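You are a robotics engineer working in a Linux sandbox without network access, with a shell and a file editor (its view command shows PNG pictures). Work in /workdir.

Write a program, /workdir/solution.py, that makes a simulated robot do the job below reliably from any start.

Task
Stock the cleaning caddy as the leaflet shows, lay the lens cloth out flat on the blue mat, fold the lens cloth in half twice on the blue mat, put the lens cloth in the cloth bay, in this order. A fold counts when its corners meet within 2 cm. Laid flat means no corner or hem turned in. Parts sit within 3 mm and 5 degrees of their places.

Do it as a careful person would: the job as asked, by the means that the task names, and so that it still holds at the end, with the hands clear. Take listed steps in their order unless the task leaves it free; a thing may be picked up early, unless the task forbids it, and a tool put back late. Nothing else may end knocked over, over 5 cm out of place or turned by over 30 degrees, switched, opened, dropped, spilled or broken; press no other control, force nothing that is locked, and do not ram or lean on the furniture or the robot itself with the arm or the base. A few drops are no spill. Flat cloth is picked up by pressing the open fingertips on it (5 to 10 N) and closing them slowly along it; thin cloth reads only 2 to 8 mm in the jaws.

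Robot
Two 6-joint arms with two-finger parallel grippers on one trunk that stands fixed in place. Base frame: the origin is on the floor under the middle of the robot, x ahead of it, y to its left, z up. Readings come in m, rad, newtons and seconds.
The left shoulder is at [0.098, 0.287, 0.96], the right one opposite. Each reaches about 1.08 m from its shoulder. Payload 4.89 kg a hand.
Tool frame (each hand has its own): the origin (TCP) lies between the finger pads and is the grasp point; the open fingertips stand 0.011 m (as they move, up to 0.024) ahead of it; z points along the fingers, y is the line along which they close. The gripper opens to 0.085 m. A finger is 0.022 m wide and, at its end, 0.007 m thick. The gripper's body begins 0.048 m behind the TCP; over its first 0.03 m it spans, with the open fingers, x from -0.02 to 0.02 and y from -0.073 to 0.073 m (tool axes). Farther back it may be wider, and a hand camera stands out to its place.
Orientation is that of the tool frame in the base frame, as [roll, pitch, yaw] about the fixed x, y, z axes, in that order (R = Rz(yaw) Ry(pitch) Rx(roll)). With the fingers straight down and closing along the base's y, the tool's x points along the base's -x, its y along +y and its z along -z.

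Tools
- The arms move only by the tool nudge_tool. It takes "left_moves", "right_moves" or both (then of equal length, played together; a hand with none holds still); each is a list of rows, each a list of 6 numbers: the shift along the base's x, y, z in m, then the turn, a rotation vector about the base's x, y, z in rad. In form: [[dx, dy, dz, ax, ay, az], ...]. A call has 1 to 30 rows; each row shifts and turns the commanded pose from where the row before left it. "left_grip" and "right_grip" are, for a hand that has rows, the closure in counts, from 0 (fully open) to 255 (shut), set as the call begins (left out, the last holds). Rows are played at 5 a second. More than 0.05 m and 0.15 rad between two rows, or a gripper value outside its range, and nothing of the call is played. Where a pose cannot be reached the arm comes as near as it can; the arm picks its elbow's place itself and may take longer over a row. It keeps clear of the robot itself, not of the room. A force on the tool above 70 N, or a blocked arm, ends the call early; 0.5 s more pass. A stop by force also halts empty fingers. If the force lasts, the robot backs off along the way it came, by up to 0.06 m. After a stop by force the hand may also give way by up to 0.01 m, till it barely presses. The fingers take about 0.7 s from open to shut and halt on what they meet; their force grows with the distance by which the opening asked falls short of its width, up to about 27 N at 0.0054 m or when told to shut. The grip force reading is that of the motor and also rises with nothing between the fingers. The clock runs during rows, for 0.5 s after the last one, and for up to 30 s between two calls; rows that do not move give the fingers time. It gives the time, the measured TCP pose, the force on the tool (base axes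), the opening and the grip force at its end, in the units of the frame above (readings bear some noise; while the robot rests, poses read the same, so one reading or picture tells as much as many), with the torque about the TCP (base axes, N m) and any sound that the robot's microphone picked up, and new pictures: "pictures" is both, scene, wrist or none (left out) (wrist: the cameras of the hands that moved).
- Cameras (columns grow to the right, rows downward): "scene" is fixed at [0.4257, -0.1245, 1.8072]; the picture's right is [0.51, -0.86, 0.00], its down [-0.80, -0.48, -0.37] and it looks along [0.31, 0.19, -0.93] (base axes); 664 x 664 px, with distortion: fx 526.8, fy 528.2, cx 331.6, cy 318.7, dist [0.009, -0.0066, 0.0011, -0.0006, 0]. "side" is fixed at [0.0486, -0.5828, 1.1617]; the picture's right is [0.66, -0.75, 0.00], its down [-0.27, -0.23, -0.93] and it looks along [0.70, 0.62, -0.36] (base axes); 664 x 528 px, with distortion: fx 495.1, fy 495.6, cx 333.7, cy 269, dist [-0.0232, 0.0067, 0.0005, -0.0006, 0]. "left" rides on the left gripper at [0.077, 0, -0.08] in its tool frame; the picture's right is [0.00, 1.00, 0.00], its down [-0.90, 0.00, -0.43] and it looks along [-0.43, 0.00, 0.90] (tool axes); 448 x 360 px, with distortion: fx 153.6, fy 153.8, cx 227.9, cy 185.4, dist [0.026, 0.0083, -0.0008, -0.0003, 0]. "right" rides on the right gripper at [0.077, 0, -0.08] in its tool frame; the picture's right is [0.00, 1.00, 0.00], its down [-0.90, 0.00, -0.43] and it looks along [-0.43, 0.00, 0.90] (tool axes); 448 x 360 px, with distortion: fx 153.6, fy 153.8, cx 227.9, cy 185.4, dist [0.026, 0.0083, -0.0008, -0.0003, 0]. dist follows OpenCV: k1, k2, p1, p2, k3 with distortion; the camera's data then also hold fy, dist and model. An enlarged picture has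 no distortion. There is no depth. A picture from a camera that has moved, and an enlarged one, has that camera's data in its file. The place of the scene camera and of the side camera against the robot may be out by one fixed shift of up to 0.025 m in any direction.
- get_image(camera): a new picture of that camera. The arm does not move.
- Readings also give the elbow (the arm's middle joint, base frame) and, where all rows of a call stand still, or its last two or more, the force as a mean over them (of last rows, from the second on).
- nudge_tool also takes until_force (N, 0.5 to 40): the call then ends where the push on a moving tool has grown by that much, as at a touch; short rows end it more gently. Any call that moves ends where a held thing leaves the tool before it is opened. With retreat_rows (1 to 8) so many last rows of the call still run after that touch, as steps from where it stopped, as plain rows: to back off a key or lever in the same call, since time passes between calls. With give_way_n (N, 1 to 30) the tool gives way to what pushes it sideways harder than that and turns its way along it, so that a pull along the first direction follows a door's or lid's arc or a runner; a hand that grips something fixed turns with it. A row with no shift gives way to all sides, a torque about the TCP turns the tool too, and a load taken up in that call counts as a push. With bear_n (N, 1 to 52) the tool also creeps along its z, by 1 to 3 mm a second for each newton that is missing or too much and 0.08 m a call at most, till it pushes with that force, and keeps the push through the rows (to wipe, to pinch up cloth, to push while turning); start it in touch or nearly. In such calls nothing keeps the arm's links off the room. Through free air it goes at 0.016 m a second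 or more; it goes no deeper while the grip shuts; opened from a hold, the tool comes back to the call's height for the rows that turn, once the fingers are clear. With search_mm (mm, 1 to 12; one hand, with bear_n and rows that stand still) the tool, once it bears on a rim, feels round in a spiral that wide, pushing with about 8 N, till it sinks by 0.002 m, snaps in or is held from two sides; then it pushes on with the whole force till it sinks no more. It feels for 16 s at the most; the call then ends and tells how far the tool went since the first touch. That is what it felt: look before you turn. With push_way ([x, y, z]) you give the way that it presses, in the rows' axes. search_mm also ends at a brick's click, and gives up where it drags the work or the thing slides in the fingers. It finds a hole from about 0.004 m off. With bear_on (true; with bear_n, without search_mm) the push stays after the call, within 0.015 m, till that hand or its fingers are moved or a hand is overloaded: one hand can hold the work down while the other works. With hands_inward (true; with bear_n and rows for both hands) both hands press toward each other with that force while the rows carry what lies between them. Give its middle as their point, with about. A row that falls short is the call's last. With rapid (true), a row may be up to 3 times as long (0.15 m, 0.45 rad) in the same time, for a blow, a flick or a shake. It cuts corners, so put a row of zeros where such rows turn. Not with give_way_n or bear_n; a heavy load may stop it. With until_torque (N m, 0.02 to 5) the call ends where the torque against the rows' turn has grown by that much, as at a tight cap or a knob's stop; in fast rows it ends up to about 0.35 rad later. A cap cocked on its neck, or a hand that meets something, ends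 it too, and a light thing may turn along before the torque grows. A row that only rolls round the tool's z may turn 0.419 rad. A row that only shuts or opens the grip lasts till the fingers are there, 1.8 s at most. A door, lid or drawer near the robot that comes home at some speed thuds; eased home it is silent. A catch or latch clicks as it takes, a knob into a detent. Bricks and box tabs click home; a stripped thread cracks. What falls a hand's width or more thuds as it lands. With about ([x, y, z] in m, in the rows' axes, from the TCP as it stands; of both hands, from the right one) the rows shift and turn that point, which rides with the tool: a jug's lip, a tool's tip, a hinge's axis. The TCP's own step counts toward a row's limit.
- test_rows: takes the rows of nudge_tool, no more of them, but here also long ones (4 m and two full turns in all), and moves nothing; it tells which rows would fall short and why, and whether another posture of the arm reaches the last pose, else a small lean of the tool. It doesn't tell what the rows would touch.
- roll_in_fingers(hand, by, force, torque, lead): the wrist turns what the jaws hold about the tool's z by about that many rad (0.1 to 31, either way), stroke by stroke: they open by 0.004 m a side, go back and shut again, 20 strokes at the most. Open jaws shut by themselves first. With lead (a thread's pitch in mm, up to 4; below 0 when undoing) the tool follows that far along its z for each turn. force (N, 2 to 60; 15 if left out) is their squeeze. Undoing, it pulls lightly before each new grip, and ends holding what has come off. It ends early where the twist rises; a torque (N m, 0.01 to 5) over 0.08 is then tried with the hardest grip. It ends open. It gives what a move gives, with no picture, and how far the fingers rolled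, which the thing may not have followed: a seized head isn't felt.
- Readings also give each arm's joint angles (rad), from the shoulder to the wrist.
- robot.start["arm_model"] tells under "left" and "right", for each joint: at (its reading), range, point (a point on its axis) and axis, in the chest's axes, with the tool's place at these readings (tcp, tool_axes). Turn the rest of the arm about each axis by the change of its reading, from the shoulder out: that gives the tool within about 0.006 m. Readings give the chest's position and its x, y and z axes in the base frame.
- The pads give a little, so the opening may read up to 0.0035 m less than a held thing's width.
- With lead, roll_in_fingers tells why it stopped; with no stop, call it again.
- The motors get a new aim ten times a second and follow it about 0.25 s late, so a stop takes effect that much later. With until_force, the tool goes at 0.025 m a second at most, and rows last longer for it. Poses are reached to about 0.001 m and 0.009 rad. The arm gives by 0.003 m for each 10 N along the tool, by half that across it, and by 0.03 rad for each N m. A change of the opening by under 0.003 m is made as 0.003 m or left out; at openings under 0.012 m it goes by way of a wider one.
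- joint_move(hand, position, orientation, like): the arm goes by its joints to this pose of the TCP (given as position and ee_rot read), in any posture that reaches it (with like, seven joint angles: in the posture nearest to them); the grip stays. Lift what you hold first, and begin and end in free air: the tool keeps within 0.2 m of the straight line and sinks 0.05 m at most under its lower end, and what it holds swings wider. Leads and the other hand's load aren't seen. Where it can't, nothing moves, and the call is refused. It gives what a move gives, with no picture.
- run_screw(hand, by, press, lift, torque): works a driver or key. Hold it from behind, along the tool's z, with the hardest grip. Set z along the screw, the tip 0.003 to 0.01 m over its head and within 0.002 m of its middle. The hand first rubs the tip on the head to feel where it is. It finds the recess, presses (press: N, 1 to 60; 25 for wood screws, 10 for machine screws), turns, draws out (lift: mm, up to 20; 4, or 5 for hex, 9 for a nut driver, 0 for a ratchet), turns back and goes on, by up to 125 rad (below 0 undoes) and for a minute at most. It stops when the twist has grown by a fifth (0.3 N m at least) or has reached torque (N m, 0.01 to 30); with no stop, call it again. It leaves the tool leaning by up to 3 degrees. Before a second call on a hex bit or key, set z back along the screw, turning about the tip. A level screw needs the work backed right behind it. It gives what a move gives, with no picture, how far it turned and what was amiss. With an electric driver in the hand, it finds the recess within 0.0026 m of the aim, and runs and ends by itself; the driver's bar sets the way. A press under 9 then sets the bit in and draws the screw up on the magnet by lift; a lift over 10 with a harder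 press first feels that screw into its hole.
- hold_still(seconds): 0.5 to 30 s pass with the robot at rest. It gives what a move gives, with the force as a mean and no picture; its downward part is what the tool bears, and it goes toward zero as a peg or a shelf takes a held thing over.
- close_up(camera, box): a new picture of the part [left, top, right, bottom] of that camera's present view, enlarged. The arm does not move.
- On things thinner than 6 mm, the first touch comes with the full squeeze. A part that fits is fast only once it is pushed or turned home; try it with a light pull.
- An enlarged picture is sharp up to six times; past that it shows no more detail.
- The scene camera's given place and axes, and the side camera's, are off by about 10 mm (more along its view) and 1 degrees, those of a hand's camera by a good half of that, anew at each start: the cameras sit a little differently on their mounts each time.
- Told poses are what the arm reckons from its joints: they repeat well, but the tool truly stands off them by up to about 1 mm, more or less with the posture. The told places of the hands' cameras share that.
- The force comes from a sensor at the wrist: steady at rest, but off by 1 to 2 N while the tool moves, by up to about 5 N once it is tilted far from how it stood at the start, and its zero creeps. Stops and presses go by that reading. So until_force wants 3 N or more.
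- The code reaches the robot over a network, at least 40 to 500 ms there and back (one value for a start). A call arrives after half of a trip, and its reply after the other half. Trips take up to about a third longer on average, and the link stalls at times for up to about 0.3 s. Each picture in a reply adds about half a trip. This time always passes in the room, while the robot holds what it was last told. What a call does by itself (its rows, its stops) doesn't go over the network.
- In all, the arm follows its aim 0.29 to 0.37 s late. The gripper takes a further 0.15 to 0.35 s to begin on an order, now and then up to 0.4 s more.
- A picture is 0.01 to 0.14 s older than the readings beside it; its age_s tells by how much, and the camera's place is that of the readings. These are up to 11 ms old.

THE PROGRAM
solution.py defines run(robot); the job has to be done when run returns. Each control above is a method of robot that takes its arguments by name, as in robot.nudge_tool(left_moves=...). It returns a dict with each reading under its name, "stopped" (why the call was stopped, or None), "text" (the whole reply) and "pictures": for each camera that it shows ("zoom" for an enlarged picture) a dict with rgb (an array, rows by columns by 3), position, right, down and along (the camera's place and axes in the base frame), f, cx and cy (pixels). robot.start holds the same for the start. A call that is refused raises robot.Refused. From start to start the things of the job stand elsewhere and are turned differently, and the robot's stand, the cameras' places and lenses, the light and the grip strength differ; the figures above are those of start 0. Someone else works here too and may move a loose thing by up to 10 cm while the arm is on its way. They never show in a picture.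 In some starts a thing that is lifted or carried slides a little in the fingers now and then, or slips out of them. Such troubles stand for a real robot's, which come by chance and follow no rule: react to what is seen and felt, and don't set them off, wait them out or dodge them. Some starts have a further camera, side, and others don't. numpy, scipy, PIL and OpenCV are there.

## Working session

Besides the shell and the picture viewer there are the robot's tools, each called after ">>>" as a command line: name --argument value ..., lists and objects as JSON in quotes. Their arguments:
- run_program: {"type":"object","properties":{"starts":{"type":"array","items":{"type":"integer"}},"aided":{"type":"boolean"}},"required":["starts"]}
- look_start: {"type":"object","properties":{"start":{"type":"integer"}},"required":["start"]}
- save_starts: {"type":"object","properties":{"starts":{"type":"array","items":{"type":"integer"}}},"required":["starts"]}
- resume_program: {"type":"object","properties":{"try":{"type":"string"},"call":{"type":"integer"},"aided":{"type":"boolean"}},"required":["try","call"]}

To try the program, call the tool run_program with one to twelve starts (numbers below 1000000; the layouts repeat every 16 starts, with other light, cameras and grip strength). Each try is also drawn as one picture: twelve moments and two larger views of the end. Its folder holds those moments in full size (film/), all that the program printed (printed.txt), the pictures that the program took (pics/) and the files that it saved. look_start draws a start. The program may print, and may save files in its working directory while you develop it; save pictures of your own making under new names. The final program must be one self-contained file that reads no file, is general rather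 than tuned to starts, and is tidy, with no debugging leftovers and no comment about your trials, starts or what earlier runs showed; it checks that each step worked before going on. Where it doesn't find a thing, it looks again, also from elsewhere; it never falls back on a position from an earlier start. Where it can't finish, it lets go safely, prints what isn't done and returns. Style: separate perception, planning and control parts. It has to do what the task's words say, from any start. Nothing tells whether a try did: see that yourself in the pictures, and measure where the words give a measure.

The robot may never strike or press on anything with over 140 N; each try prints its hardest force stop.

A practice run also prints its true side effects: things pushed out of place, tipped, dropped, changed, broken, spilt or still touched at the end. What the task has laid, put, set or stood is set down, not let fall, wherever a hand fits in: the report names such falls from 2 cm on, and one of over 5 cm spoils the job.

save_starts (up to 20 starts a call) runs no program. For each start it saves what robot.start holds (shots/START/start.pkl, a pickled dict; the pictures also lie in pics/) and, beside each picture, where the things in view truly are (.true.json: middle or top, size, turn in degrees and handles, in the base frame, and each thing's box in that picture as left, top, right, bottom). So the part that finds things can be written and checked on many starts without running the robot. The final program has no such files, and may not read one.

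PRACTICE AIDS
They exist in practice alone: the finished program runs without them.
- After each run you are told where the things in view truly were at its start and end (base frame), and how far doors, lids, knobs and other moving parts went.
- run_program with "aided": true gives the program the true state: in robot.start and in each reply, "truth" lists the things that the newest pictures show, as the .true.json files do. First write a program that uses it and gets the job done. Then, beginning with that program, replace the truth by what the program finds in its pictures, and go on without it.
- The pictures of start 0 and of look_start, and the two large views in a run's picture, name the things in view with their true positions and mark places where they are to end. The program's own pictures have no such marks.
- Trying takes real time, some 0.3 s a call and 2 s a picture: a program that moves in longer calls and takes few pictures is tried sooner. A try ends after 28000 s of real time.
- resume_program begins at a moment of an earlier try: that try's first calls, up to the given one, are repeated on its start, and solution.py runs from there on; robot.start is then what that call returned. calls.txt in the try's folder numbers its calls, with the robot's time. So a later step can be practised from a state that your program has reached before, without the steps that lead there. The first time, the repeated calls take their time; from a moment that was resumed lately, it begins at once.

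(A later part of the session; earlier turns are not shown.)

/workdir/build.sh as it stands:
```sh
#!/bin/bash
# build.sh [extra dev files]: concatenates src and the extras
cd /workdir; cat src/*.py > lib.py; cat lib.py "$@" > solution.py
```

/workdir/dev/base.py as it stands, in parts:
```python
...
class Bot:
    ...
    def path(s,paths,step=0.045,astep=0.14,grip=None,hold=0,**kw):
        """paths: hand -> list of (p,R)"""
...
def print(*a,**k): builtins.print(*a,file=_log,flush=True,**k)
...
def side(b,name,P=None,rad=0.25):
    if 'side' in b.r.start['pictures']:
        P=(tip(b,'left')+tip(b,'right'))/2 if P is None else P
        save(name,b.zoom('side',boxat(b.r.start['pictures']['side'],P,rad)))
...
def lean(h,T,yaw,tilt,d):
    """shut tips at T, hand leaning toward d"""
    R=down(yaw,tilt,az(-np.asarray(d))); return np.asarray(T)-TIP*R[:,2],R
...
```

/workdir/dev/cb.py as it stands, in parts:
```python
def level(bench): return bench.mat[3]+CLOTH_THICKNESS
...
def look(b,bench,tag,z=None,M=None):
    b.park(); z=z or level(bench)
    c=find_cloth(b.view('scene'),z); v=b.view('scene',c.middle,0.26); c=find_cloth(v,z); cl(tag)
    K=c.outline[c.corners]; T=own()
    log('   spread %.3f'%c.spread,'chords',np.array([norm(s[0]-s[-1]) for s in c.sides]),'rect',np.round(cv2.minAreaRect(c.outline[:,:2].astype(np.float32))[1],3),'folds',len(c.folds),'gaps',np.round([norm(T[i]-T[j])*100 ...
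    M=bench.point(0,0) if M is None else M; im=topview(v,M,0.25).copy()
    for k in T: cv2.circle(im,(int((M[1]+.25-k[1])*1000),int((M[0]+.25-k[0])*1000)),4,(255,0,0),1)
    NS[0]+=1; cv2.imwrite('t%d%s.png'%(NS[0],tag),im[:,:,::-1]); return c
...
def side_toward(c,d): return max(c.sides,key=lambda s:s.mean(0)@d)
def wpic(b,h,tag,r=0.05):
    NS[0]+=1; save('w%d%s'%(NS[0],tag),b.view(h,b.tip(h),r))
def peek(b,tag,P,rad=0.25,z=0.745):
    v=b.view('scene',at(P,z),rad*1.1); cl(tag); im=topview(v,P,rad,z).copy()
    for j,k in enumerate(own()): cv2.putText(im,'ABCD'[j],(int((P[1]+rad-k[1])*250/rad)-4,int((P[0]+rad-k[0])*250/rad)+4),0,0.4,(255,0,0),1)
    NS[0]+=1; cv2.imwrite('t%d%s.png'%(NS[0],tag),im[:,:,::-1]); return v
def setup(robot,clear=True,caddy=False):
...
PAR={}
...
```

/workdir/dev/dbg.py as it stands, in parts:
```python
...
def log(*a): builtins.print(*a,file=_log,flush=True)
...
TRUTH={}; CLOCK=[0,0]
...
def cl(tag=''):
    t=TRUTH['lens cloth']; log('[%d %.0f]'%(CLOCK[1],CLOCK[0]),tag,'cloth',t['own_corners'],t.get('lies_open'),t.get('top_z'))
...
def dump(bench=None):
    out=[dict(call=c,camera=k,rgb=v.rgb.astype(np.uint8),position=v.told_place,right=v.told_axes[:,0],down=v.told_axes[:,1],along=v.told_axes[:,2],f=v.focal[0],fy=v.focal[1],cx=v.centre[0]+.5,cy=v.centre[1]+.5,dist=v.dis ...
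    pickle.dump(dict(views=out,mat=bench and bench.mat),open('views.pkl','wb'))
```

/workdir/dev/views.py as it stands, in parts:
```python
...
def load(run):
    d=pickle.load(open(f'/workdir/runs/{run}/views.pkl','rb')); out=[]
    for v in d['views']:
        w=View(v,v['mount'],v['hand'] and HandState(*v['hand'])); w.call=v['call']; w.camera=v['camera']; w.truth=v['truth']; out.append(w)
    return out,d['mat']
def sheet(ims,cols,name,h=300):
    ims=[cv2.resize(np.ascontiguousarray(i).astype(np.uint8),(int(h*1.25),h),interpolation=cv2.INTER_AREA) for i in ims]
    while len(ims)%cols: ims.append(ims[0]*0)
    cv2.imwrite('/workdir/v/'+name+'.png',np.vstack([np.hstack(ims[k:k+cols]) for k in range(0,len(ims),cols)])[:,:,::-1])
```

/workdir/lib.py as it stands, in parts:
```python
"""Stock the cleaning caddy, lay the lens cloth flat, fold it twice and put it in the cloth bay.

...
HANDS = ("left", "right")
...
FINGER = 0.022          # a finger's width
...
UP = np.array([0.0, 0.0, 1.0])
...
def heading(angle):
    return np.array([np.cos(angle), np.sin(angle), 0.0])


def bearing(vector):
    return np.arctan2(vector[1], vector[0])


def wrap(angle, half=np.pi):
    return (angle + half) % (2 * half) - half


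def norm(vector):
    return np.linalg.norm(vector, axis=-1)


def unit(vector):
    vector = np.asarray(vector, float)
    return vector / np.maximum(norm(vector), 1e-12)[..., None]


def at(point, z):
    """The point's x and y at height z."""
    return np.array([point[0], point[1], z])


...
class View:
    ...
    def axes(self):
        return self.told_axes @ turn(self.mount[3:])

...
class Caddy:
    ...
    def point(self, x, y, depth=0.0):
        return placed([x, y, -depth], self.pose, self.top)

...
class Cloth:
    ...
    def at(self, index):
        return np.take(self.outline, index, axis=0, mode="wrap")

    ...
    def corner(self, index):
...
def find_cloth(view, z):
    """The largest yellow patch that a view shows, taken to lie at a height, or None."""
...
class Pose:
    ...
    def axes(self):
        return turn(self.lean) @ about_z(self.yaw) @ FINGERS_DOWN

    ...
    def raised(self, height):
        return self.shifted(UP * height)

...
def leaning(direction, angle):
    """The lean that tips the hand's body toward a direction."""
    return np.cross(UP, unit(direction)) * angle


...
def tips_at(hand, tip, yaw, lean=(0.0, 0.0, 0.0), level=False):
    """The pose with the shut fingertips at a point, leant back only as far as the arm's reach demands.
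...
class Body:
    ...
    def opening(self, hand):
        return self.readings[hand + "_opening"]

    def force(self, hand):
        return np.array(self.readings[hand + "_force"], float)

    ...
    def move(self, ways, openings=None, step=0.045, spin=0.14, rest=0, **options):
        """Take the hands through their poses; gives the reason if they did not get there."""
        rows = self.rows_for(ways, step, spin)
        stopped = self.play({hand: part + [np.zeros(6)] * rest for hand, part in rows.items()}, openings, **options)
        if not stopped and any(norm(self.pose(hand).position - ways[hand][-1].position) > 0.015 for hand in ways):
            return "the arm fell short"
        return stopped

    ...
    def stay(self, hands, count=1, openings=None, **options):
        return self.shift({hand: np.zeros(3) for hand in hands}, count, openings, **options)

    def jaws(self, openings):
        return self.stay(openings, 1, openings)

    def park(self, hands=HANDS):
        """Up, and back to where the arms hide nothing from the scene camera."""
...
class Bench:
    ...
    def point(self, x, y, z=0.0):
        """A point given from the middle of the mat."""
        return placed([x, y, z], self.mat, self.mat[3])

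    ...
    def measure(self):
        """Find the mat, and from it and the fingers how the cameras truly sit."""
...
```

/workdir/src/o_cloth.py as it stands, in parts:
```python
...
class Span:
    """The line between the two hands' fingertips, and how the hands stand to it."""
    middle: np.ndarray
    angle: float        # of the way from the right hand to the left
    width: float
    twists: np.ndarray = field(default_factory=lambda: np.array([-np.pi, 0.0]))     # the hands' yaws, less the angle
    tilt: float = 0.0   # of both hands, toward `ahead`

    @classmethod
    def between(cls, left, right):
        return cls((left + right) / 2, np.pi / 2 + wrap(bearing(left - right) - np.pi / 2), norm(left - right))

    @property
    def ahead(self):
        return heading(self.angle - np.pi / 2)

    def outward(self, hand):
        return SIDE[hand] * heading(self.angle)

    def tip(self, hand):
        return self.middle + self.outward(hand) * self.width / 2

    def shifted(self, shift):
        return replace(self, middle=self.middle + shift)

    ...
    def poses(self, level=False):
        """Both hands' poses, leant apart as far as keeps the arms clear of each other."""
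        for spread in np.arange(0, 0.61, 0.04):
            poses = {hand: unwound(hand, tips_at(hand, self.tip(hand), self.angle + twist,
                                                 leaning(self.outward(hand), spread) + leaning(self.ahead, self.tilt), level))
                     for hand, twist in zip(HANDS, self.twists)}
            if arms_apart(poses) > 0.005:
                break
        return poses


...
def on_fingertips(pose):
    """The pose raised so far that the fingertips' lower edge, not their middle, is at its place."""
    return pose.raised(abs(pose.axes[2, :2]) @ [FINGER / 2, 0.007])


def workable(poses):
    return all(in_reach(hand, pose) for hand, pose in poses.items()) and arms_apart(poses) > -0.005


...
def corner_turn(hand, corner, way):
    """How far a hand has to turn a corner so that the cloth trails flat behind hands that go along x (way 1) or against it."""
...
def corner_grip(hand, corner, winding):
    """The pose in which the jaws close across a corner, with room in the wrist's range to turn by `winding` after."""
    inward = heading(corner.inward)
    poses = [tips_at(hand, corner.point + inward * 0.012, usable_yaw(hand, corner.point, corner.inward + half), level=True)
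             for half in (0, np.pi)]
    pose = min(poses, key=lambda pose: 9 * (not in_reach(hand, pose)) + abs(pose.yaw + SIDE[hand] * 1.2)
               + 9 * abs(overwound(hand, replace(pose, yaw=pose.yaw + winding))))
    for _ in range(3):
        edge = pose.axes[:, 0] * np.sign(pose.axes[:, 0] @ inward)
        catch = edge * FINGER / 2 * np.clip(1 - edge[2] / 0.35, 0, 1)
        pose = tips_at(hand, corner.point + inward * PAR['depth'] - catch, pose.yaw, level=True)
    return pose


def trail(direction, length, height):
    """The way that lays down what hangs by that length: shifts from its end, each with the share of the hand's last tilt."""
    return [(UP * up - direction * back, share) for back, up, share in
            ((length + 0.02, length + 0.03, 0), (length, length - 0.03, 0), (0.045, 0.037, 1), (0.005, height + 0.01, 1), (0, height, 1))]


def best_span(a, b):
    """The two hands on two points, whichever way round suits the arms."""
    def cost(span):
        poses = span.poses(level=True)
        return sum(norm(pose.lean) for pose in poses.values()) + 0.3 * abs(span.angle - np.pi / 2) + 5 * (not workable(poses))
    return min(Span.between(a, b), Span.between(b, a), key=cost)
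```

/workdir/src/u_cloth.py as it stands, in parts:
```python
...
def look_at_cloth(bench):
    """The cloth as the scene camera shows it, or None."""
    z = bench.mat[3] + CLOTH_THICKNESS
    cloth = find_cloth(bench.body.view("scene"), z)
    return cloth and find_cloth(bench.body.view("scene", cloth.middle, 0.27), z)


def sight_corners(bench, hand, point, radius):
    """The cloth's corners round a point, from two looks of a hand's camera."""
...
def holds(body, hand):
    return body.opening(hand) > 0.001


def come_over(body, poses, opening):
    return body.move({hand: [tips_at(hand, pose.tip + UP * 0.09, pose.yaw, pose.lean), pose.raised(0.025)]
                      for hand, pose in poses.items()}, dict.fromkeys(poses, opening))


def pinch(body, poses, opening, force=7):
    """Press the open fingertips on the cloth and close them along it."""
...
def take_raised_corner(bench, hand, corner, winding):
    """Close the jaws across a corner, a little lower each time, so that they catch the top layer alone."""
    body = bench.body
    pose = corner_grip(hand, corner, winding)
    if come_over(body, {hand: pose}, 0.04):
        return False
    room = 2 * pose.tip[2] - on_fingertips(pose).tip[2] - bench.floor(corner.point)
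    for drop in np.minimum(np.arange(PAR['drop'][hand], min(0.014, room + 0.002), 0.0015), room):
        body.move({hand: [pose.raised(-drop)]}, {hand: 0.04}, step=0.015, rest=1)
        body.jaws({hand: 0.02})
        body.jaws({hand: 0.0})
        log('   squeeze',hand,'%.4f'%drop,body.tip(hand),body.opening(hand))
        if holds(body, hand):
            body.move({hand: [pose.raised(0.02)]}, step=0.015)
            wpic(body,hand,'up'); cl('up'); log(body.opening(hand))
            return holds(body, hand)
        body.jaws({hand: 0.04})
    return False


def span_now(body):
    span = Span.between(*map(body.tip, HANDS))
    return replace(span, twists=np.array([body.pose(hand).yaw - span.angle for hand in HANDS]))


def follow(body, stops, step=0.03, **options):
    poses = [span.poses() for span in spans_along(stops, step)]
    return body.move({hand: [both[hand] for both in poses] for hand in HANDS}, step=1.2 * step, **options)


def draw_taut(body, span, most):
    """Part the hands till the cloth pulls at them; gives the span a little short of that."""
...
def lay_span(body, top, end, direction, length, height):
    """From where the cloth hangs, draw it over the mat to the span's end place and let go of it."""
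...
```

```bash
cd /workdir && tail -5 runs/023_start17/printed.txt; grep -E "after drag|lifted|dragged" runs/023_start17/log.txt runs/023_start19/log.txt| cut -c1-220; cat src/n_stock.py | sed -n '/^def caddy_gap/,$p' | sed -n '1,400p' | grep -n "def " ; sed -n '/^def stocking_place/,/^def /p;/^def caddy_route/,/^def /p;/^def plan_drag/,$p' src/n_stock.py
```

```text
1:def caddy_gap(pose, points):
7:def stocking_place(mat, occupied):
21:def caddy_route(start, goal, mat):
33:def plan_drag(hand, caddy, route, filled, obstacles):
def stocking_place(mat, occupied):
    """A pose on the mat, wells toward the parts, where the left hand reaches them best."""
    best = None
    for x, y, yaw in product(np.arange(-0.11, 0.01, 0.02), np.arange(-0.14, 0.03, 0.02), np.arange(-0.1, 0.35, 0.1)):
        pose = np.array([*placed([x, y, 0], mat)[:2], mat[2] + yaw])
        if caddy_gap(pose, occupied) < 0.035 or local(placed(rectangle(0, 0, CADDY, 0), pose), mat)[:, 0].min() < -0.215:
            continue
        wells = placed([(*kind.well, 0) for kind in KINDS], pose)
        cost = max(0.86, norm(wells[:, :2] - arm_root("left")[:2]).max()) + 0.05 * abs(yaw) + 0.05 * abs(y + 0.03)
        if best is None or cost < best[0]:
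            best = cost, pose


def caddy_route(start, goal, mat):
def caddy_route(start, goal, mat):
    """Poses that take the caddy to a goal; a wide turn is made where there is room for it, beside the mat's middle."""
    turning = wrap(goal[2] - start[2])
    stops = [start, np.array([*goal[:2], start[2] + turning])]
    if abs(turning) > 0.5:
        x, y = local(at(start, 0), mat)[:2]
        spot = placed([np.clip(x, -0.06, 0.0), np.clip(y, -0.3, -0.17), 0], mat)[:2]
        stops[1:1] = [np.array([*spot, start[2]]), np.array([*spot, start[2] + turning])]
    return [a + (b - a) * share for a, b in zip(stops, stops[1:])
            for share in np.linspace(0, 1, int(max(norm((b - a)[:2]) / 0.03, abs(b[2] - a[2]) / 0.12)) + 2)[1:]]


def plan_drag(hand, caddy, route, filled, obstacles):
def plan_drag(hand, caddy, route, filled, obstacles):
    """The grip on the caddy that follows most of the route with the least twist on the fingers.

    Gives the hand's poses from the grip on, the width held and the opening, or None.
    """
    plans = []
    for (spot, twist, width, opening), half in product(CADDY_GRIPS, (0, np.pi)):
        tip = caddy.point(*spot, 0.020)
        first = tips_at(hand, tip, usable_yaw(hand, tip, caddy.pose[2] + twist + half), level=True)
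        if not in_reach(hand, first) or hand_clearance(first, opening, obstacles) < 0.004 or (width > 0.01) == bool(filled):
            continue
        poses = [first]
        for pose in route:
            turned = about_z(pose[2] - caddy.pose[2])
            step = Pose(placed(local(first.position, caddy.pose), pose), first.yaw + pose[2] - caddy.pose[2], turned @ first.lean)
            if not in_reach(hand, step):
                break
            poses.append(step)
        way = local(at(route[-1], 0), caddy.pose)
        lever = np.array([-spot[0], 0.055 - spot[1], 0])
        twisting = abs(np.cross(lever, unit(way))[2]) + norm(lever) * min(1.0, abs(route[-1][2] - caddy.pose[2]))
        plans.append((len(poses) / len(route) - 2 * twisting - 0.01 * abs(first.yaw), poses, width, opening))
    return max(plans, key=lambda plan: plan[0])[1:] if plans else None
```

View /workdir/runs/023_start19/film.png

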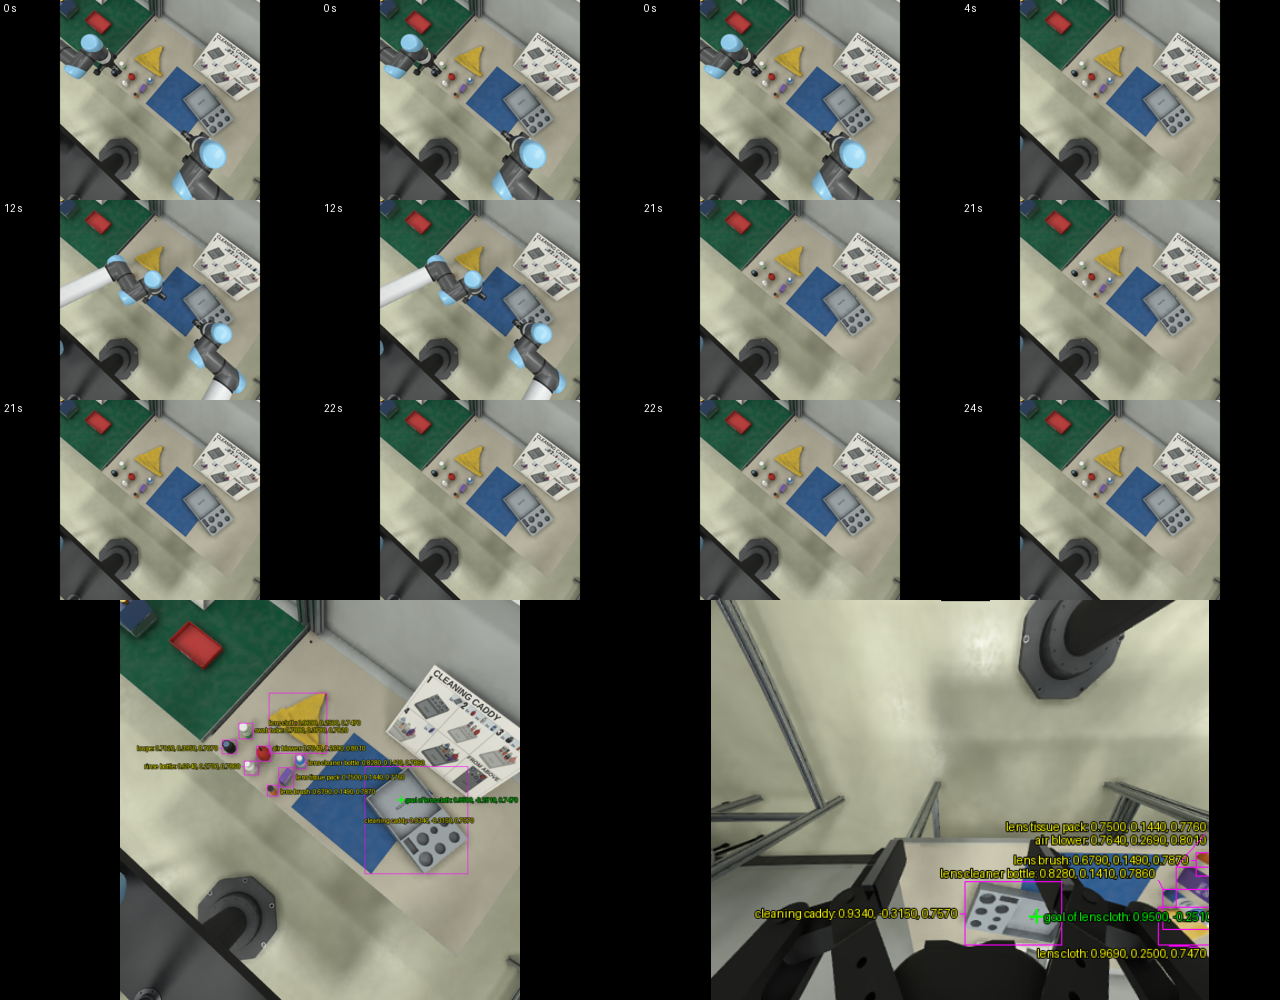

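```bash
cd /workdir && ls runs | sed 's/_.*//' | uniq -c | tail -10 | tr '\n' ' '; for d in runs/023_*; do echo $d $(wc -l < $d/log.txt) $(tail -1 $d/calls.txt | cut -c1-60) $(tail -1 $d/printed.txt | cut -c1-100); done; cat runs/023_start19/log.txt | head -20; cat dev/e18.py; sed -n '/^CADDY_GRIPS/,/^$/p' src/n_stock.py
```

```text
      1 019       1 020       1 021       9 022      12 023      12 024      12 025      12 026      12 027      12 028 runs/023_start1 96 160 257.1 s close_up
runs/023_start13 100 165 316.7 s close_up
runs/023_start16 162 191 346.7 s close_up
runs/023_start17 9 21 21.2 s close_up
runs/023_start18 9 21 20.1 s close_up
runs/023_start19 9 21 23.9 s close_up
runs/023_start2 110 189 280.1 s close_up
runs/023_start20 9 21 18.9 s close_up
runs/023_start21 50 80 126.5 s close_up
runs/023_start22 9 21 20.4 s close_up
runs/023_start6 110 183 323.0 s close_up
runs/023_start7 85 142 196.3 s close_up
[ 0.868  -0.1255 -0.0035  0.7413] [0.868, -0.125, 0.742]
[21 24] found air blower 0.79 [ 1.1  0.8 -0.7] tilt 0
[21 24] found loupe 0.89 [ 1.5  1.4 -0.2] tilt 0
[21 24] found lens brush 0.64 [ 0.6  0.6 -0.7] tilt 0
[21 24] found lens tissue pack 0.64 [ 0.8  1.2 -0.7] tilt 0
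[21 24] found lens cleaner bottle 0.62 [ 0.7  0.9 -1.2] tilt 0
[21 24] found swab tube 0.77 [ 1.1  1.2 -0.7] tilt 0
[21 24] found rinse bottle 0.69 [ 1.1  1.5 -1.2] tilt 0
TROUBLE the swab tube or its well is out of reach
def run(robot):
    robot=Spy(robot); body=Body(robot); bench=Bench(body); n=int(os.getcwd().split('start')[-1]); rng=np.random.default_rng(n)
    try:
        bench.measure(); log(bench.mat,TRUTH['blue mat']['top'])
        if n<16: stock_caddy(body,bench)
        else:
            bench.look_for_caddy(); bench.look_for_heap(); bench.look_for_parts()
            occupied = np.vstack([bench.heap] + [part.ring(0, part.kind.radius) for part in bench.loose.values()])
            kind=KINDS[n%7]; g,_=take_part(body,bench,kind); R=bench.relief(); now=body.pose('left')
            spot=[s for s in bench.free_spots(now.position,R) if s[0]>bench.mat[0]-0.06 and s[1]>bench.mat[1]+0.1][0]
            body.move({'left':[now.raised(0.11)]}); yaw=rng.uniform(-1.5,1.5)
            p=pitched(spot+UP*0.16,yaw,-0.85); body.move({'left':[p]},rest=1); g.holds()
            body.move({'left':[p.raised(spot[2]+0.003-g.held.carried(p).bottom)]},step=0.02); body.jaws({'left':0.075}); body.move({'left':[p]})
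            bench.fallen.add(kind); bench.look_for_parts(); log('LAID',TRUTH[kind.name])
            occupied = np.vstack([bench.heap] + [points for part in bench.loose.values() for _,points in part.pieces()])
            move_caddy(body, bench, stocking_place(bench.mat, occupied), 0.02)
            stock_part(body,bench,kind)
    except Trouble as e: log('TROUBLE',e)
    finally: dump(bench)
CADDY_GRIPS = (     # place in the caddy's frame, turn of the hand against it, width, opening
    ((0.028, 0.040), 0.0, 0.0235, 0.038),
    ((0.0, -0.163), 0.0, 0.004, 0.026),
    ((0.098, -0.015), np.pi / 2, 0.004, 0.026),
    ((-0.098, -0.015), np.pi / 2, 0.004, 0.026),
)
```

```bash
cd /workdir && cat dev/views.py && cat > dev/t18.py <<'E'
import sys; sys.path.insert(0,'.'); sys.path.insert(0,'dev')
from lib import *; from views import load
import pickle
np.set_printoptions(precision=3,suppress=True,linewidth=170)
rows=[]
for s in [14,30,62,78,17,33,2,18,12,11]:
    V=load(f'028_start{s}'); V=V[0] if isinstance(V,tuple) else V
    if s==14: print(type(V),len(V),type(V[0]))
E
python3 dev/t18.py; for s in 14 30 62 78 17 33 2 18 12; do grep -B3 "squeeze right" runs/028_start$s/log.txt | grep "B \[" ; done
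```

```text
import sys; sys.path.insert(0,'/workdir')
from lib import *
import pickle
np.set_printoptions(precision=4,suppress=True,linewidth=170)
def load(run):
    d=pickle.load(open(f'/workdir/runs/{run}/views.pkl','rb')); out=[]
    for v in d['views']:
        w=View(v,v['mount'],v['hand'] and HandState(*v['hand'])); w.call=v['call']; w.camera=v['camera']; w.truth=v['truth']; out.append(w)
    return out,d['mat']
def sheet(ims,cols,name,h=300):
    ims=[cv2.resize(np.ascontiguousarray(i).astype(np.uint8),(int(h*1.25),h),interpolation=cv2.INTER_AREA) for i in ims]
    while len(ims)%cols: ims.append(ims[0]*0)
    cv2.imwrite('/workdir/v/'+name+'.png',np.vstack([np.hstack(ims[k:k+cols]) for k in range(0,len(ims),cols)])[:,:,::-1])
<class 'list'> 33 <class 'lib.View'>
     [0.7924 0.1209 0.7597] in 15 ang 90 notch 0.98 side -1 [ 0.0578 -0.0325] B [1.4 0.9 1.7]
     [0.7879 0.1291 0.7583] in 7 ang 91 notch 0.87 side -1 [ 0.0521 -0.0371] B [ 2.9  0.1 -0.7]
     [0.7835 0.1273 0.7583] in 8 ang 91 notch 1.00 side -1 [ 0.0552 -0.0371] B [ 2.5 -0.7  1.3]
     [0.7845 0.1251 0.7556] in 17 ang 91 notch 0.91 side -1 [ 0.051  -0.0337] B [1.5 0.1 0.6]
     [0.7896 0.0705 0.7586] in 18 ang 88 notch 0.93 side -1 [ 0.0473 -0.0358] B [ 2.6 -0.5  0.6]
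     [0.7843 0.0753 0.7559] in 15 ang 90 notch 0.90 side -1 [ 0.0486 -0.0352] B [1.3 0.3 0.9]
     [0.8414 0.1205 0.7587] in 17 ang 89 notch 0.93 side -1 [ 0.0486 -0.0362] B [2.4 1.5 0.7]
     [0.8398 0.1203 0.7602] in 17 ang 91 notch 0.95 side -1 [ 0.0552 -0.034 ] B [0.8 1.3 2.2]
     [0.7814 0.2293 0.7566] in 12 ang 92 notch 1.06 side -1 [ 0.0622 -0.0302] B [ 0.4  1.3 -0.4]
```

```bash
cd /workdir && cat > dev/t18.py <<'E'
import sys; sys.path.insert(0,'dev')
from views import *
ims=[]
for s in [14,30,62,78,17,33,2,18,12,11]:
    V,mat=load(f'028_start{s}')
    rs=[i for i,v in enumerate(V) if v.camera=='right' and v.call>50]
    sc=[v for v in V[:rs[0]] if v.camera=='scene'][-1]
    T=np.array(sc.truth['lens cloth']['own_corners']); c=find_cloth(sc,0.7445)
    print(s,'B',T[1],[(np.round(k.point[:2],3).tolist(),round(k.notch,2),round(k.angle,2),round(norm(k.point-T[0]),3)) for k in map(c.corner,c.tips)])
    if s in (14,78,18,11): ims+= [sc.rgb,V[rs[0]].rgb,V[rs[1]].rgb,V[min(rs[1]+1,len(V)-1)].rgb]
sheet(ims,4,'a',360)
E
python3 dev/t18.py
```

```text
14 B [0.791 0.12  0.758] [([0.792, 0.122], np.float64(0.71), np.float64(1.55), np.float64(0.227)), ([0.817, 0.109], np.float64(0.12), np.float64(1.92), np.float64(0.246)), ([1.01, 0.292], np.float64(0.42), np.float64(1.37), np.float64(0.275)), ([0.712, 0.322], np.float64(0.68), np.float64(1.31), np.float64(0.042))]
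30 B [0.786 0.128 0.759] [([0.764, 0.244], np.float64(1.32), np.float64(2.26), np.float64(0.105)), ([0.793, 0.135], np.float64(0.92), np.float64(1.59), np.float64(0.215)), ([0.813, 0.117], np.float64(0.11), np.float64(1.89), np.float64(0.238)), ([1.029, 0.288], np.float64(0.48), np.float64(1.67), np.float64(0.305)), ([0.724, 0.331], np.float64(0.74), np.float64(1.71), np.float64(0.032))]
62 B [0.782 0.128 0.757] [([0.789, 0.133], np.float64(0.89), np.float64(1.54), np.float64(0.217)), ([0.81, 0.116], np.float64(0.07), np.float64(2.0), np.float64(0.239)), ([1.022, 0.289], np.float64(0.35), np.float64(1.52), np.float64(0.301)), ([0.719, 0.331], np.float64(0.82), np.float64(1.55), np.float64(0.034))]
78 B [0.783 0.125 0.755] [([0.715, 0.316], np.float64(1.71), np.float64(1.64), np.float64(0.043)), ([0.789, 0.13], np.float64(0.86), np.float64(1.57), np.float64(0.219)), ([0.811, 0.117], np.float64(0.1), np.float64(1.88), np.float64(0.237)), ([1.009, 0.303], np.float64(0.45), np.float64(1.66), np.float64(0.277)), ([0.759, 0.354], np.float64(1.3), np.float64(2.16), np.float64(0.039)), ([0.741, 0.357], np.float64(0.86), np.float64(1.18), np.float64(0.034)), ([0.717, 0.334], np.float64(1.1), np.float64(1.55), np.float64(0.035))]
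17 B [0.788 0.071 0.758] [([0.795, 0.074], np.float64(0.89), np.float64(1.6), np.float64(0.219)), ([0.818, 0.063], np.float64(0.15), np.float64(1.83), np.float64(0.236)), ([1.009, 0.249], np.float64(0.41), np.float64(1.47), np.float64(0.272)), ([0.742, 0.295], np.float64(0.84), np.float64(2.1), np.float64(0.03)), ([0.715, 0.276], np.float64(0.84), np.float64(1.83), np.float64(0.038))]
33 B [0.784 0.075 0.756] [([0.716, 0.264], np.float64(2.25), np.float64(1.22), np.float64(0.044)), ([0.789, 0.08], np.float64(0.79), np.float64(1.58), np.float64(0.218)), ([0.811, 0.067], np.float64(0.1), np.float64(1.85), np.float64(0.236)), ([1.009, 0.25], np.float64(0.36), np.float64(1.53), np.float64(0.275)), ([0.743, 0.304], np.float64(0.75), np.float64(1.88), np.float64(0.031)), ([0.718, 0.283], np.float64(1.01), np.float64(1.56), np.float64(0.035))]
2 B [0.84  0.119 0.758] [([0.767, 0.315], np.float64(0.46), np.float64(2.02), np.float64(0.039)), ([0.848, 0.124], np.float64(0.64), np.float64(1.62), np.float64(0.222)), ([0.87, 0.112], np.float64(0.24), np.float64(1.75), np.float64(0.24)), ([1.063, 0.3], np.float64(0.29), np.float64(1.35), np.float64(0.277))]
18 B [0.839 0.119 0.758] [([0.844, 0.124], np.float64(0.85), np.float64(1.61), np.float64(0.224)), ([0.867, 0.111], np.float64(0.1), np.float64(1.86), np.float64(0.242)), ([1.06, 0.302], np.float64(0.44), np.float64(1.51), np.float64(0.274)), ([0.791, 0.352], np.float64(1.07), np.float64(1.46), np.float64(0.029)), ([0.765, 0.33], np.float64(0.99), np.float64(1.48), np.float64(0.037))]
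12 B [0.781 0.228 0.757] [([0.784, 0.228], np.float64(0.76), np.float64(1.62), np.float64(0.222)), ([0.806, 0.214], np.float64(0.14), np.float64(1.88), np.float64(0.242)), ([1.016, 0.388], np.float64(0.28), np.float64(1.29), np.float64(0.298)), ([0.734, 0.445], np.float64(0.72), np.float64(2.2), np.float64(0.037)), ([0.714, 0.422], np.float64(0.8), np.float64(1.28), np.float64(0.041))]
11 B [0.831 0.123 0.757] [([0.835, 0.128], np.float64(0.86), np.float64(1.61), np.float64(0.22)), ([0.859, 0.116], np.float64(0.15), np.float64(1.9), np.float64(0.24)), ([1.049, 0.303], np.float64(0.52), np.float64(1.6), np.float64(0.283)), ([0.789, 0.351], np.float64(0.74), np.float64(1.61), np.float64(0.045)), ([0.762, 0.329], np.float64(0.96), np.float64(1.57), np.float64(0.039))]
```

View /workdir/v/a.png

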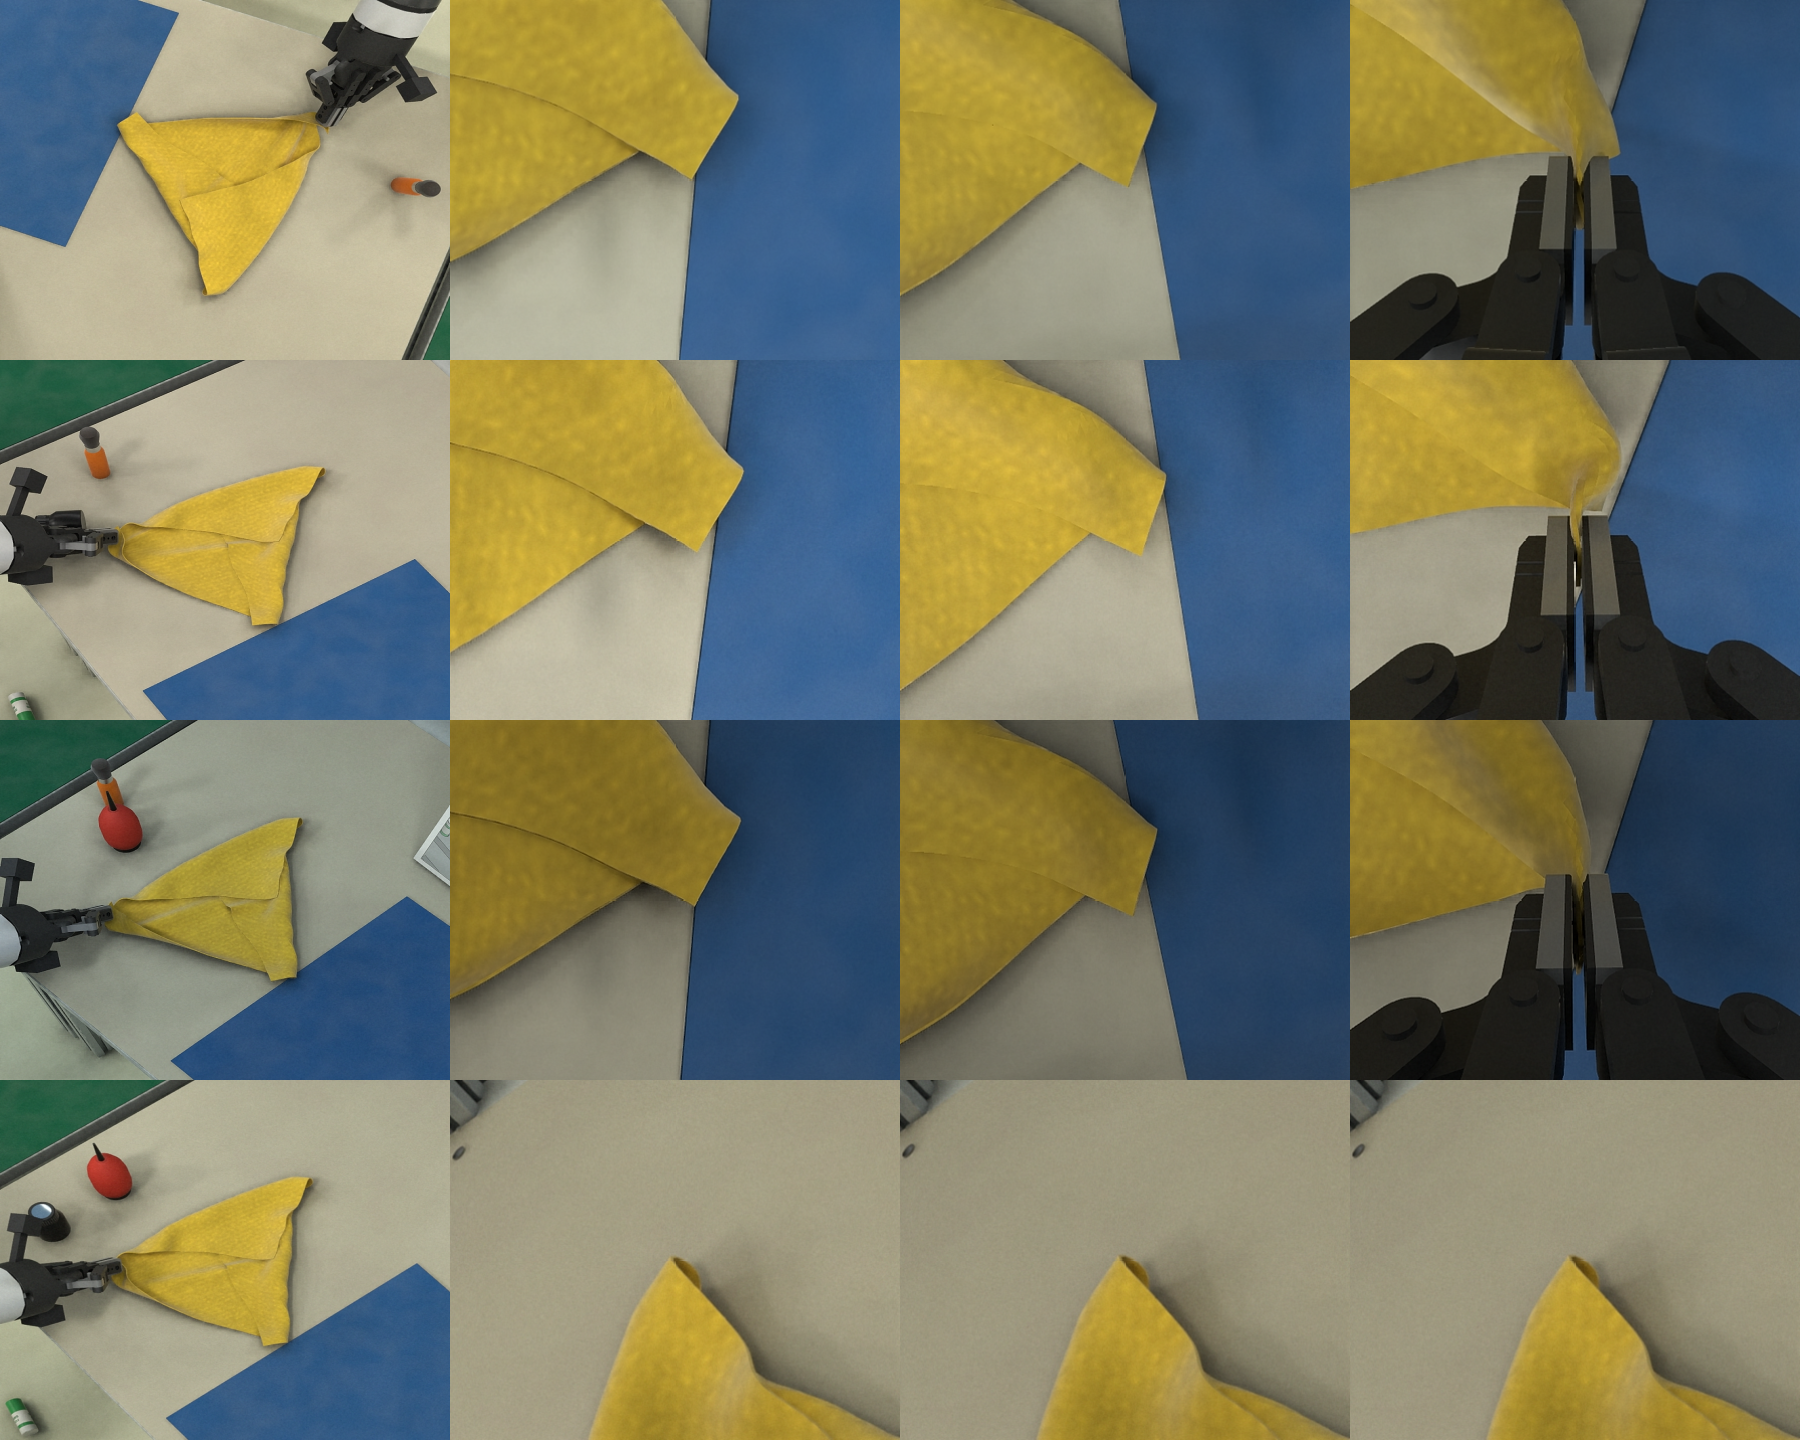

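```bash
cd /workdir && python3 - <<'E'
s=open('src/o_cloth.py').read()
old=s[s.index("    for _ in range(3):\n        edge"):s.index("def trail(")]
new='''    for _ in range(3):
        edge = pose.axes[:, 0] * np.sign(pose.axes[:, 0] @ inward) * FINGER / 2
        pose = tips_at(hand, corner.point + inward * PAR['depth'][hand] - edge + UP * min(edge[2], 0), pose.yaw, level=True)
    return pose


'''
s=s.replace(old,new)
s=s.replace('''    tilt: float = 0.0   # of both hands, toward `ahead`
''','''    tilt: float = 0.0   # of both hands, toward `ahead`
    splay: np.ndarray = field(default_factory=lambda: np.zeros(2))      # the least that each hand leans outward
''')
s=s.replace('''leaning(self.outward(hand), spread) + leaning(self.ahead, self.tilt), level))
                     for hand, twist in zip(HANDS, self.twists)}''','''leaning(self.outward(hand), max(spread, splay)) + leaning(self.ahead, self.tilt), level))
                     for hand, twist, splay in zip(HANDS, self.twists, self.splay)}''')
open('src/o_cloth.py','w').write(s)
s=open('src/u_cloth.py').read()
s=s.replace("room + 0.002), 0.0015)","room + 0.002), 0.0012)")
open('src/u_cloth.py','w').write(s)
E
cat > dev/cc.py <<'E'
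X=np.array([1.,0,0]); Y=np.array([0,1.,0])
def r1(b,bench,rot=0.0):
    b.park(); c=look_at_cloth(bench)
    cs=sight_corners(bench,'left',c.middle,0.19); A=max(cs,key=lambda k:min(k.notch,1)+50*k.point[2])
    a=min(sight_corners(bench,'left',A.point,0.05),key=lambda k:norm(k.point-A.point)); a=replace(A,point=at(a.point,(a.point[2]+A.point[2])/2),inward=a.inward); tl=corner_turn('left',a,1)
    if not take_raised_corner(bench,'left',a,tl): return
    p=b.pose('left'); u=a.unfolded; T=at(p.tip,a.point[2])
    log(b.move({'left':[tips_at('left',T+u*k+UP*h,p.yaw,leaning(u,t)) for k,h,t in ((0.4,0.06,0.35),(0.8,0.04,0.7),(1.15,0.012,0.9))]},step=0.02))
    if not holds(b,'left'): return
    c=look_at_cloth(bench); H=b.tip('left'); cs=[c.corner(i) for i in c.tips]
    def fit(k): return min(k.notch,1)-abs(norm(k.point-H)-0.23)*10
    B=max(cs,key=fit); B=max(sight_corners(bench,'right',B.point,0.07),key=fit); tr=corner_turn('right',B,1)
    if not take_raised_corner(bench,'right',replace(B,inward=B.inward-B.side*rot),tr): return
    s=span_now(b); L=0.29; yaws=np.array([b.pose('left').yaw+tl,b.pose('right').yaw+tr])
    end=Span(at(bench.point(0.128,0),level(bench)),np.pi/2,0.25,yaws-np.pi/2)
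    top=replace(end,middle=at(bench.point(-0.12,0),level(bench)+L+0.04),width=0.255)
    if follow(b,[s,replace(s.shifted(UP*0.08),width=min(s.width,top.width)),top]): return
    top=draw_taut(b,top,0.30)
    return lay_span(b,top,replace(end,width=top.width),X,L,0.004)
def crease(b,bench,s,w,F,goal,angle,d,L,tilt,h,pics=False):
    P={k:on_fingertips(p) for k,p in s.poses(True).items()}; log('span',s.middle,'%.2f %.3f'%(s.angle,s.width),workable(P),[p.lean[:2] for p in P.values()])
    come_over(b,P,w)
    if pics: b.move({k:[p.raised(0.004)] for k,p in P.items()},step=0.02,rest=1); wpic(b,'left','on')
    pinch(b,P,w,F); log('pinch',[b.opening(k) for k in HANDS])
    if pics: wpic(b,'left','shut')
    n=span_now(b); s=replace(n,width=n.width-0.003,splay=s.splay); top=replace(s.shifted(UP*(L+0.03)),angle=angle); log(follow(b,[s,s.shifted(UP*(L+0.02)),top],0.025)); top=draw_taut(b,top,s.width+0.025)
    cl('hang')
    return lay_span(b,top,replace(top,middle=goal,tilt=tilt*np.sign(top.ahead@d)),d,L,h)
def f1(b,bench,c,x,tilt,h=0.012,bias=0.0):
    P=[]
    for d in (Y,-Y):
        s=side_toward(c,d); near,far=sorted((s[0],s[-1]),key=lambda p:p[0]); e=unit(far-near); n=np.cross(UP,e); n*=np.sign(n@d)
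        P.append(c.edge(near+e*(max(norm(far-near)/2,0.147)+bias)-n*0.03,n)-n*0.016)
    return crease(b,bench,best_span(*P),0.05,7,at(bench.point(x,0),level(bench)),np.pi/2,X,0.13,tilt,h)
def f2_span(c,inset,splay,far_in=0.018):
    m=(side_toward(c,Y).mean(0)+side_toward(c,-Y).mean(0))/2
    e=side_toward(c,X); e=unit(e[len(e)//6]-e[-len(e)//6]); v=np.cross(e,UP); v*=np.sign(v[0]); near,far=c.edge(m,-v),c.edge(m,v); log(near,far)
    return replace(Span.between(near+v*(inset+0.011),far-v*far_in),splay=np.array([splay,0.0]))
E
cat > dev/e24.py <<'E'
def run(robot):
    b,bench,n=setup(robot); dB,dropB,rot,t1,inset,splay,w2,F2,t2,cy,ins,hh=VAR[n]; log(VAR[n]); PAR.update(depth={'left':0.019,'right':dB},drop={'left':0.0035,'right':dropB})
    try:
        bench.measure()
        if not r1(b,bench,rot): return
        c=look(b,bench,'r1'); f1(b,bench,c,0.02,t1); c=look(b,bench,'f1',level(bench)+0.002)
        s=f2_span(c,inset,splay); s=replace(s,middle=at(s.middle,level(bench)))
        crease(b,bench,s,w2,F2,at(bench.point(-0.03,-0.03),level(bench)),np.pi,-Y,0.13,t2,0.014,True)
        c=look(b,bench,'f2',level(bench)+0.008); side=side_toward(c,-Y); v=np.cross(UP,unit(side[-1]-side[0])); K=c.edge(side.mean(0),-v); fl=bench.mat[3]; yaw=bearing(v)-np.pi/2
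        if cy=='face':
            w=0.04; th=0.7; M=at(K+v*(ins+w/2*np.cos(th)),fl+(w/2+0.007)*np.sin(th)+0.0005); p=tips_at('right',M,yaw,leaning(-v,th)); q=p.shifted(-v*(ins+0.015))
            come_over(b,{'right':q},w); b.move({'right':[q,p]},step=0.01,rest=1); log(b.force('right')); b.jaws({'right':0.02}); b.jaws({'right':0})
        else:
            w=0.05; th=0; p=tips_at('right',at(K+v*0.02,fl+ins),yaw); come_over(b,{'right':p},w); b.move({'right':[p]},step=0.01,rest=1); log(b.force('right')); b.jaws({'right':0.02}); b.jaws({'right':0})
        log('carry',b.opening('right')); T=b.tip('right'); Bay=TRUTH['cloth bay']; E=np.array(Bay['top']); t=wrap(np.radians(Bay['yaw']),np.pi/4); d=-heading(t+np.pi/2); rim=E[2]+0.026
        def P(back,z,k=1): return tips_at('right',at(E-d*back,z),t,leaning(d,k*th))
        b.move({'right':[tips_at('right',T+UP*0.015-v*0.01,yaw,leaning(-v,th)),P(0.20,fl+0.035),P(0.125,rim+hh)]},step=0.015); peek(b,'up',at(E-d*0.15,0.75),0.2)
        b.move({'right':[P(0.04,rim+hh)]},step=0.015); wpic(b,'right','rim',0.1)
        log(b.move({'right':[P(-0.04,rim+0.01,0.4),P(-0.068,E[2]+0.018,0)]},step=0.012),b.opening('right'),b.force('right'))
        b.stay(['right'],2,{'right':0.025}); b.move({'right':[b.pose('right').raised(0.08)]},step=0.02); look(b,bench,'bay',0.752,E)
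    finally: dump(bench)
VAR={14:(.019,.005,0,0,.004,.2,.05,7,0,'face',.008,.025),30:(.017,.006,0,0,.004,.35,.05,7,.3,'face',.008,.045),46:(.019,.005,.3,0,.007,.2,.05,7,0,'sq',.006,.025),62:(.021,.005,.3,.3,.007,.35,.06,7,.3,'sq',.010,.045),
     78:(.019,.007,0,.3,.002,.2,.04,7,0,'face',.014,.07),94:(.017,.005,.3,0,.004,.2,.06,10,.3,'sq',.010,.07),110:(.021,.006,.5,0,.004,.0,.05,7,0,'face',.014,.045),126:(.019,.006,.5,.3,.0,.0,.05,10,.3,'sq',.014,.025),
     142:(.017,.007,0,0,.004,.35,.04,7,0,'face',.004,.025),158:(.019,.006,.3,0,.007,.2,.07,7,.3,'face',.012,.045),174:(.021,.005,0,0,.020,.1,.06,20,0,'sq',.008,.045),190:(.019,.004,.3,.3,.004,.2,.05,5,0,'sq',.006,.045)}
E
./build.sh dev/dbg.py dev/cb.py dev/cc.py dev/e24.py && cat > dev/t19.py <<'E'
import sys; sys.path.insert(0,'dev')
from views import *
for mx,my in product((0.818,0.868),(-0.125,-0.075,0.025)):
    out=[]
    for x,y,z in ((-0.055,0,0.745),(-0.055,0,0.9),(-0.03,0.12,0.9),(-0.03,-0.03,0.76),(-0.03,-0.08,0.76)):
        s=Span(np.array([mx+x,my+y,z]),np.pi,0.117,splay=np.array([0.2,0])); P=s.poses(True)
        out.append((workable(P),[ (round(norm(p.lean),2),round(p.lean[1],2)) for p in P.values()],round(P['right'].yaw,2)))
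    print(mx,my,str(out).replace('np.float64','').replace('np.',''))
E
python3 dev/t19.py
```

```text
0.818 -0.125 [(True_, [((0.2), (-0.2)), ((0.2), (0.2))], (3.14)), (True_, [((0.2), (-0.2)), ((0.2), (0.2))], (3.14)), (True_, [((0.44), (-0.44)), ((0.04), (-0.04))], (3.14)), (True_, [((0.2), (-0.2)), ((0.2), (0.2))], (3.13)), (True_, [((0.2), (-0.2)), ((0.2), (0.2))], (3.07))]
0.818 -0.075 [(True_, [((0.2), (-0.2)), ((0.2), (0.2))], (3.14)), (True_, [((0.24), (-0.24)), ((0.16), (0.16))], (3.14)), (True_, [((0.56), (-0.56)), ((0.14), (-0.14))], (3.14)), (True_, [((0.2), (-0.2)), ((0.2), (0.2))], (3.14)), (True_, [((0.2), (-0.2)), ((0.2), (0.2))], (3.13))]
0.818 0.025 [(True_, [((0.32), (-0.32)), ((0.08), (0.08))], (3.14)), (True_, [((0.44), (-0.44)), ((0.02), (-0.02))], (3.14)), (False_, [((0.6), (-0.6)), ((0.42), (-0.42))], (3.14)), (True_, [((0.36), (-0.36)), ((0.04), (0.04))], (3.14)), (True_, [((0.28), (-0.28)), ((0.14), (0.14))], (3.14))]
0.868 -0.125 [(True_, [((0.28), (-0.28)), ((0.14), (0.14))], (3.14)), (True_, [((0.36), (-0.36)), ((0.04), (0.04))], (3.14)), (True_, [((0.6), (-0.6)), ((0.22), (-0.22))], (3.14)), (True_, [((0.32), (-0.32)), ((0.08), (0.08))], (3.13)), (True_, [((0.26), (-0.26)), ((0.14), (0.14))], (3.07))]
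0.868 -0.075 [(True_, [((0.32), (-0.32)), ((0.08), (0.08))], (3.14)), (True_, [((0.44), (-0.44)), ((0.02), (-0.02))], (3.14)), (False_, [((0.6), (-0.6)), ((0.32), (-0.32))], (3.14)), (True_, [((0.4), (-0.4)), ((0.02), (0.02))], (3.14)), (True_, [((0.32), (-0.32)), ((0.08), (0.08))], (3.13))]
0.868 0.025 [(True_, [((0.52), (-0.52)), ((0.1), (-0.1))], (3.14)), (True_, [((0.6), (-0.6)), ((0.2), (-0.2))], (3.14)), (False_, [((0.6), (-0.6)), ((0.64), (-0.64))], (3.14)), (True_, [((0.56), (-0.56)), ((0.14), (-0.14))], (3.14)), (True_, [((0.48), (-0.48)), ((0.04), (-0.04))], (3.14))]
```

```bash
cd /workdir && sed -i 's/bench.point(-0.03,-0.03)/bench.point(-0.045,-0.05)/' dev/e24.py && ./build.sh dev/dbg.py dev/cb.py dev/cc.py dev/e24.py && python3 -c "import solution"
```

```text
(no output)
```

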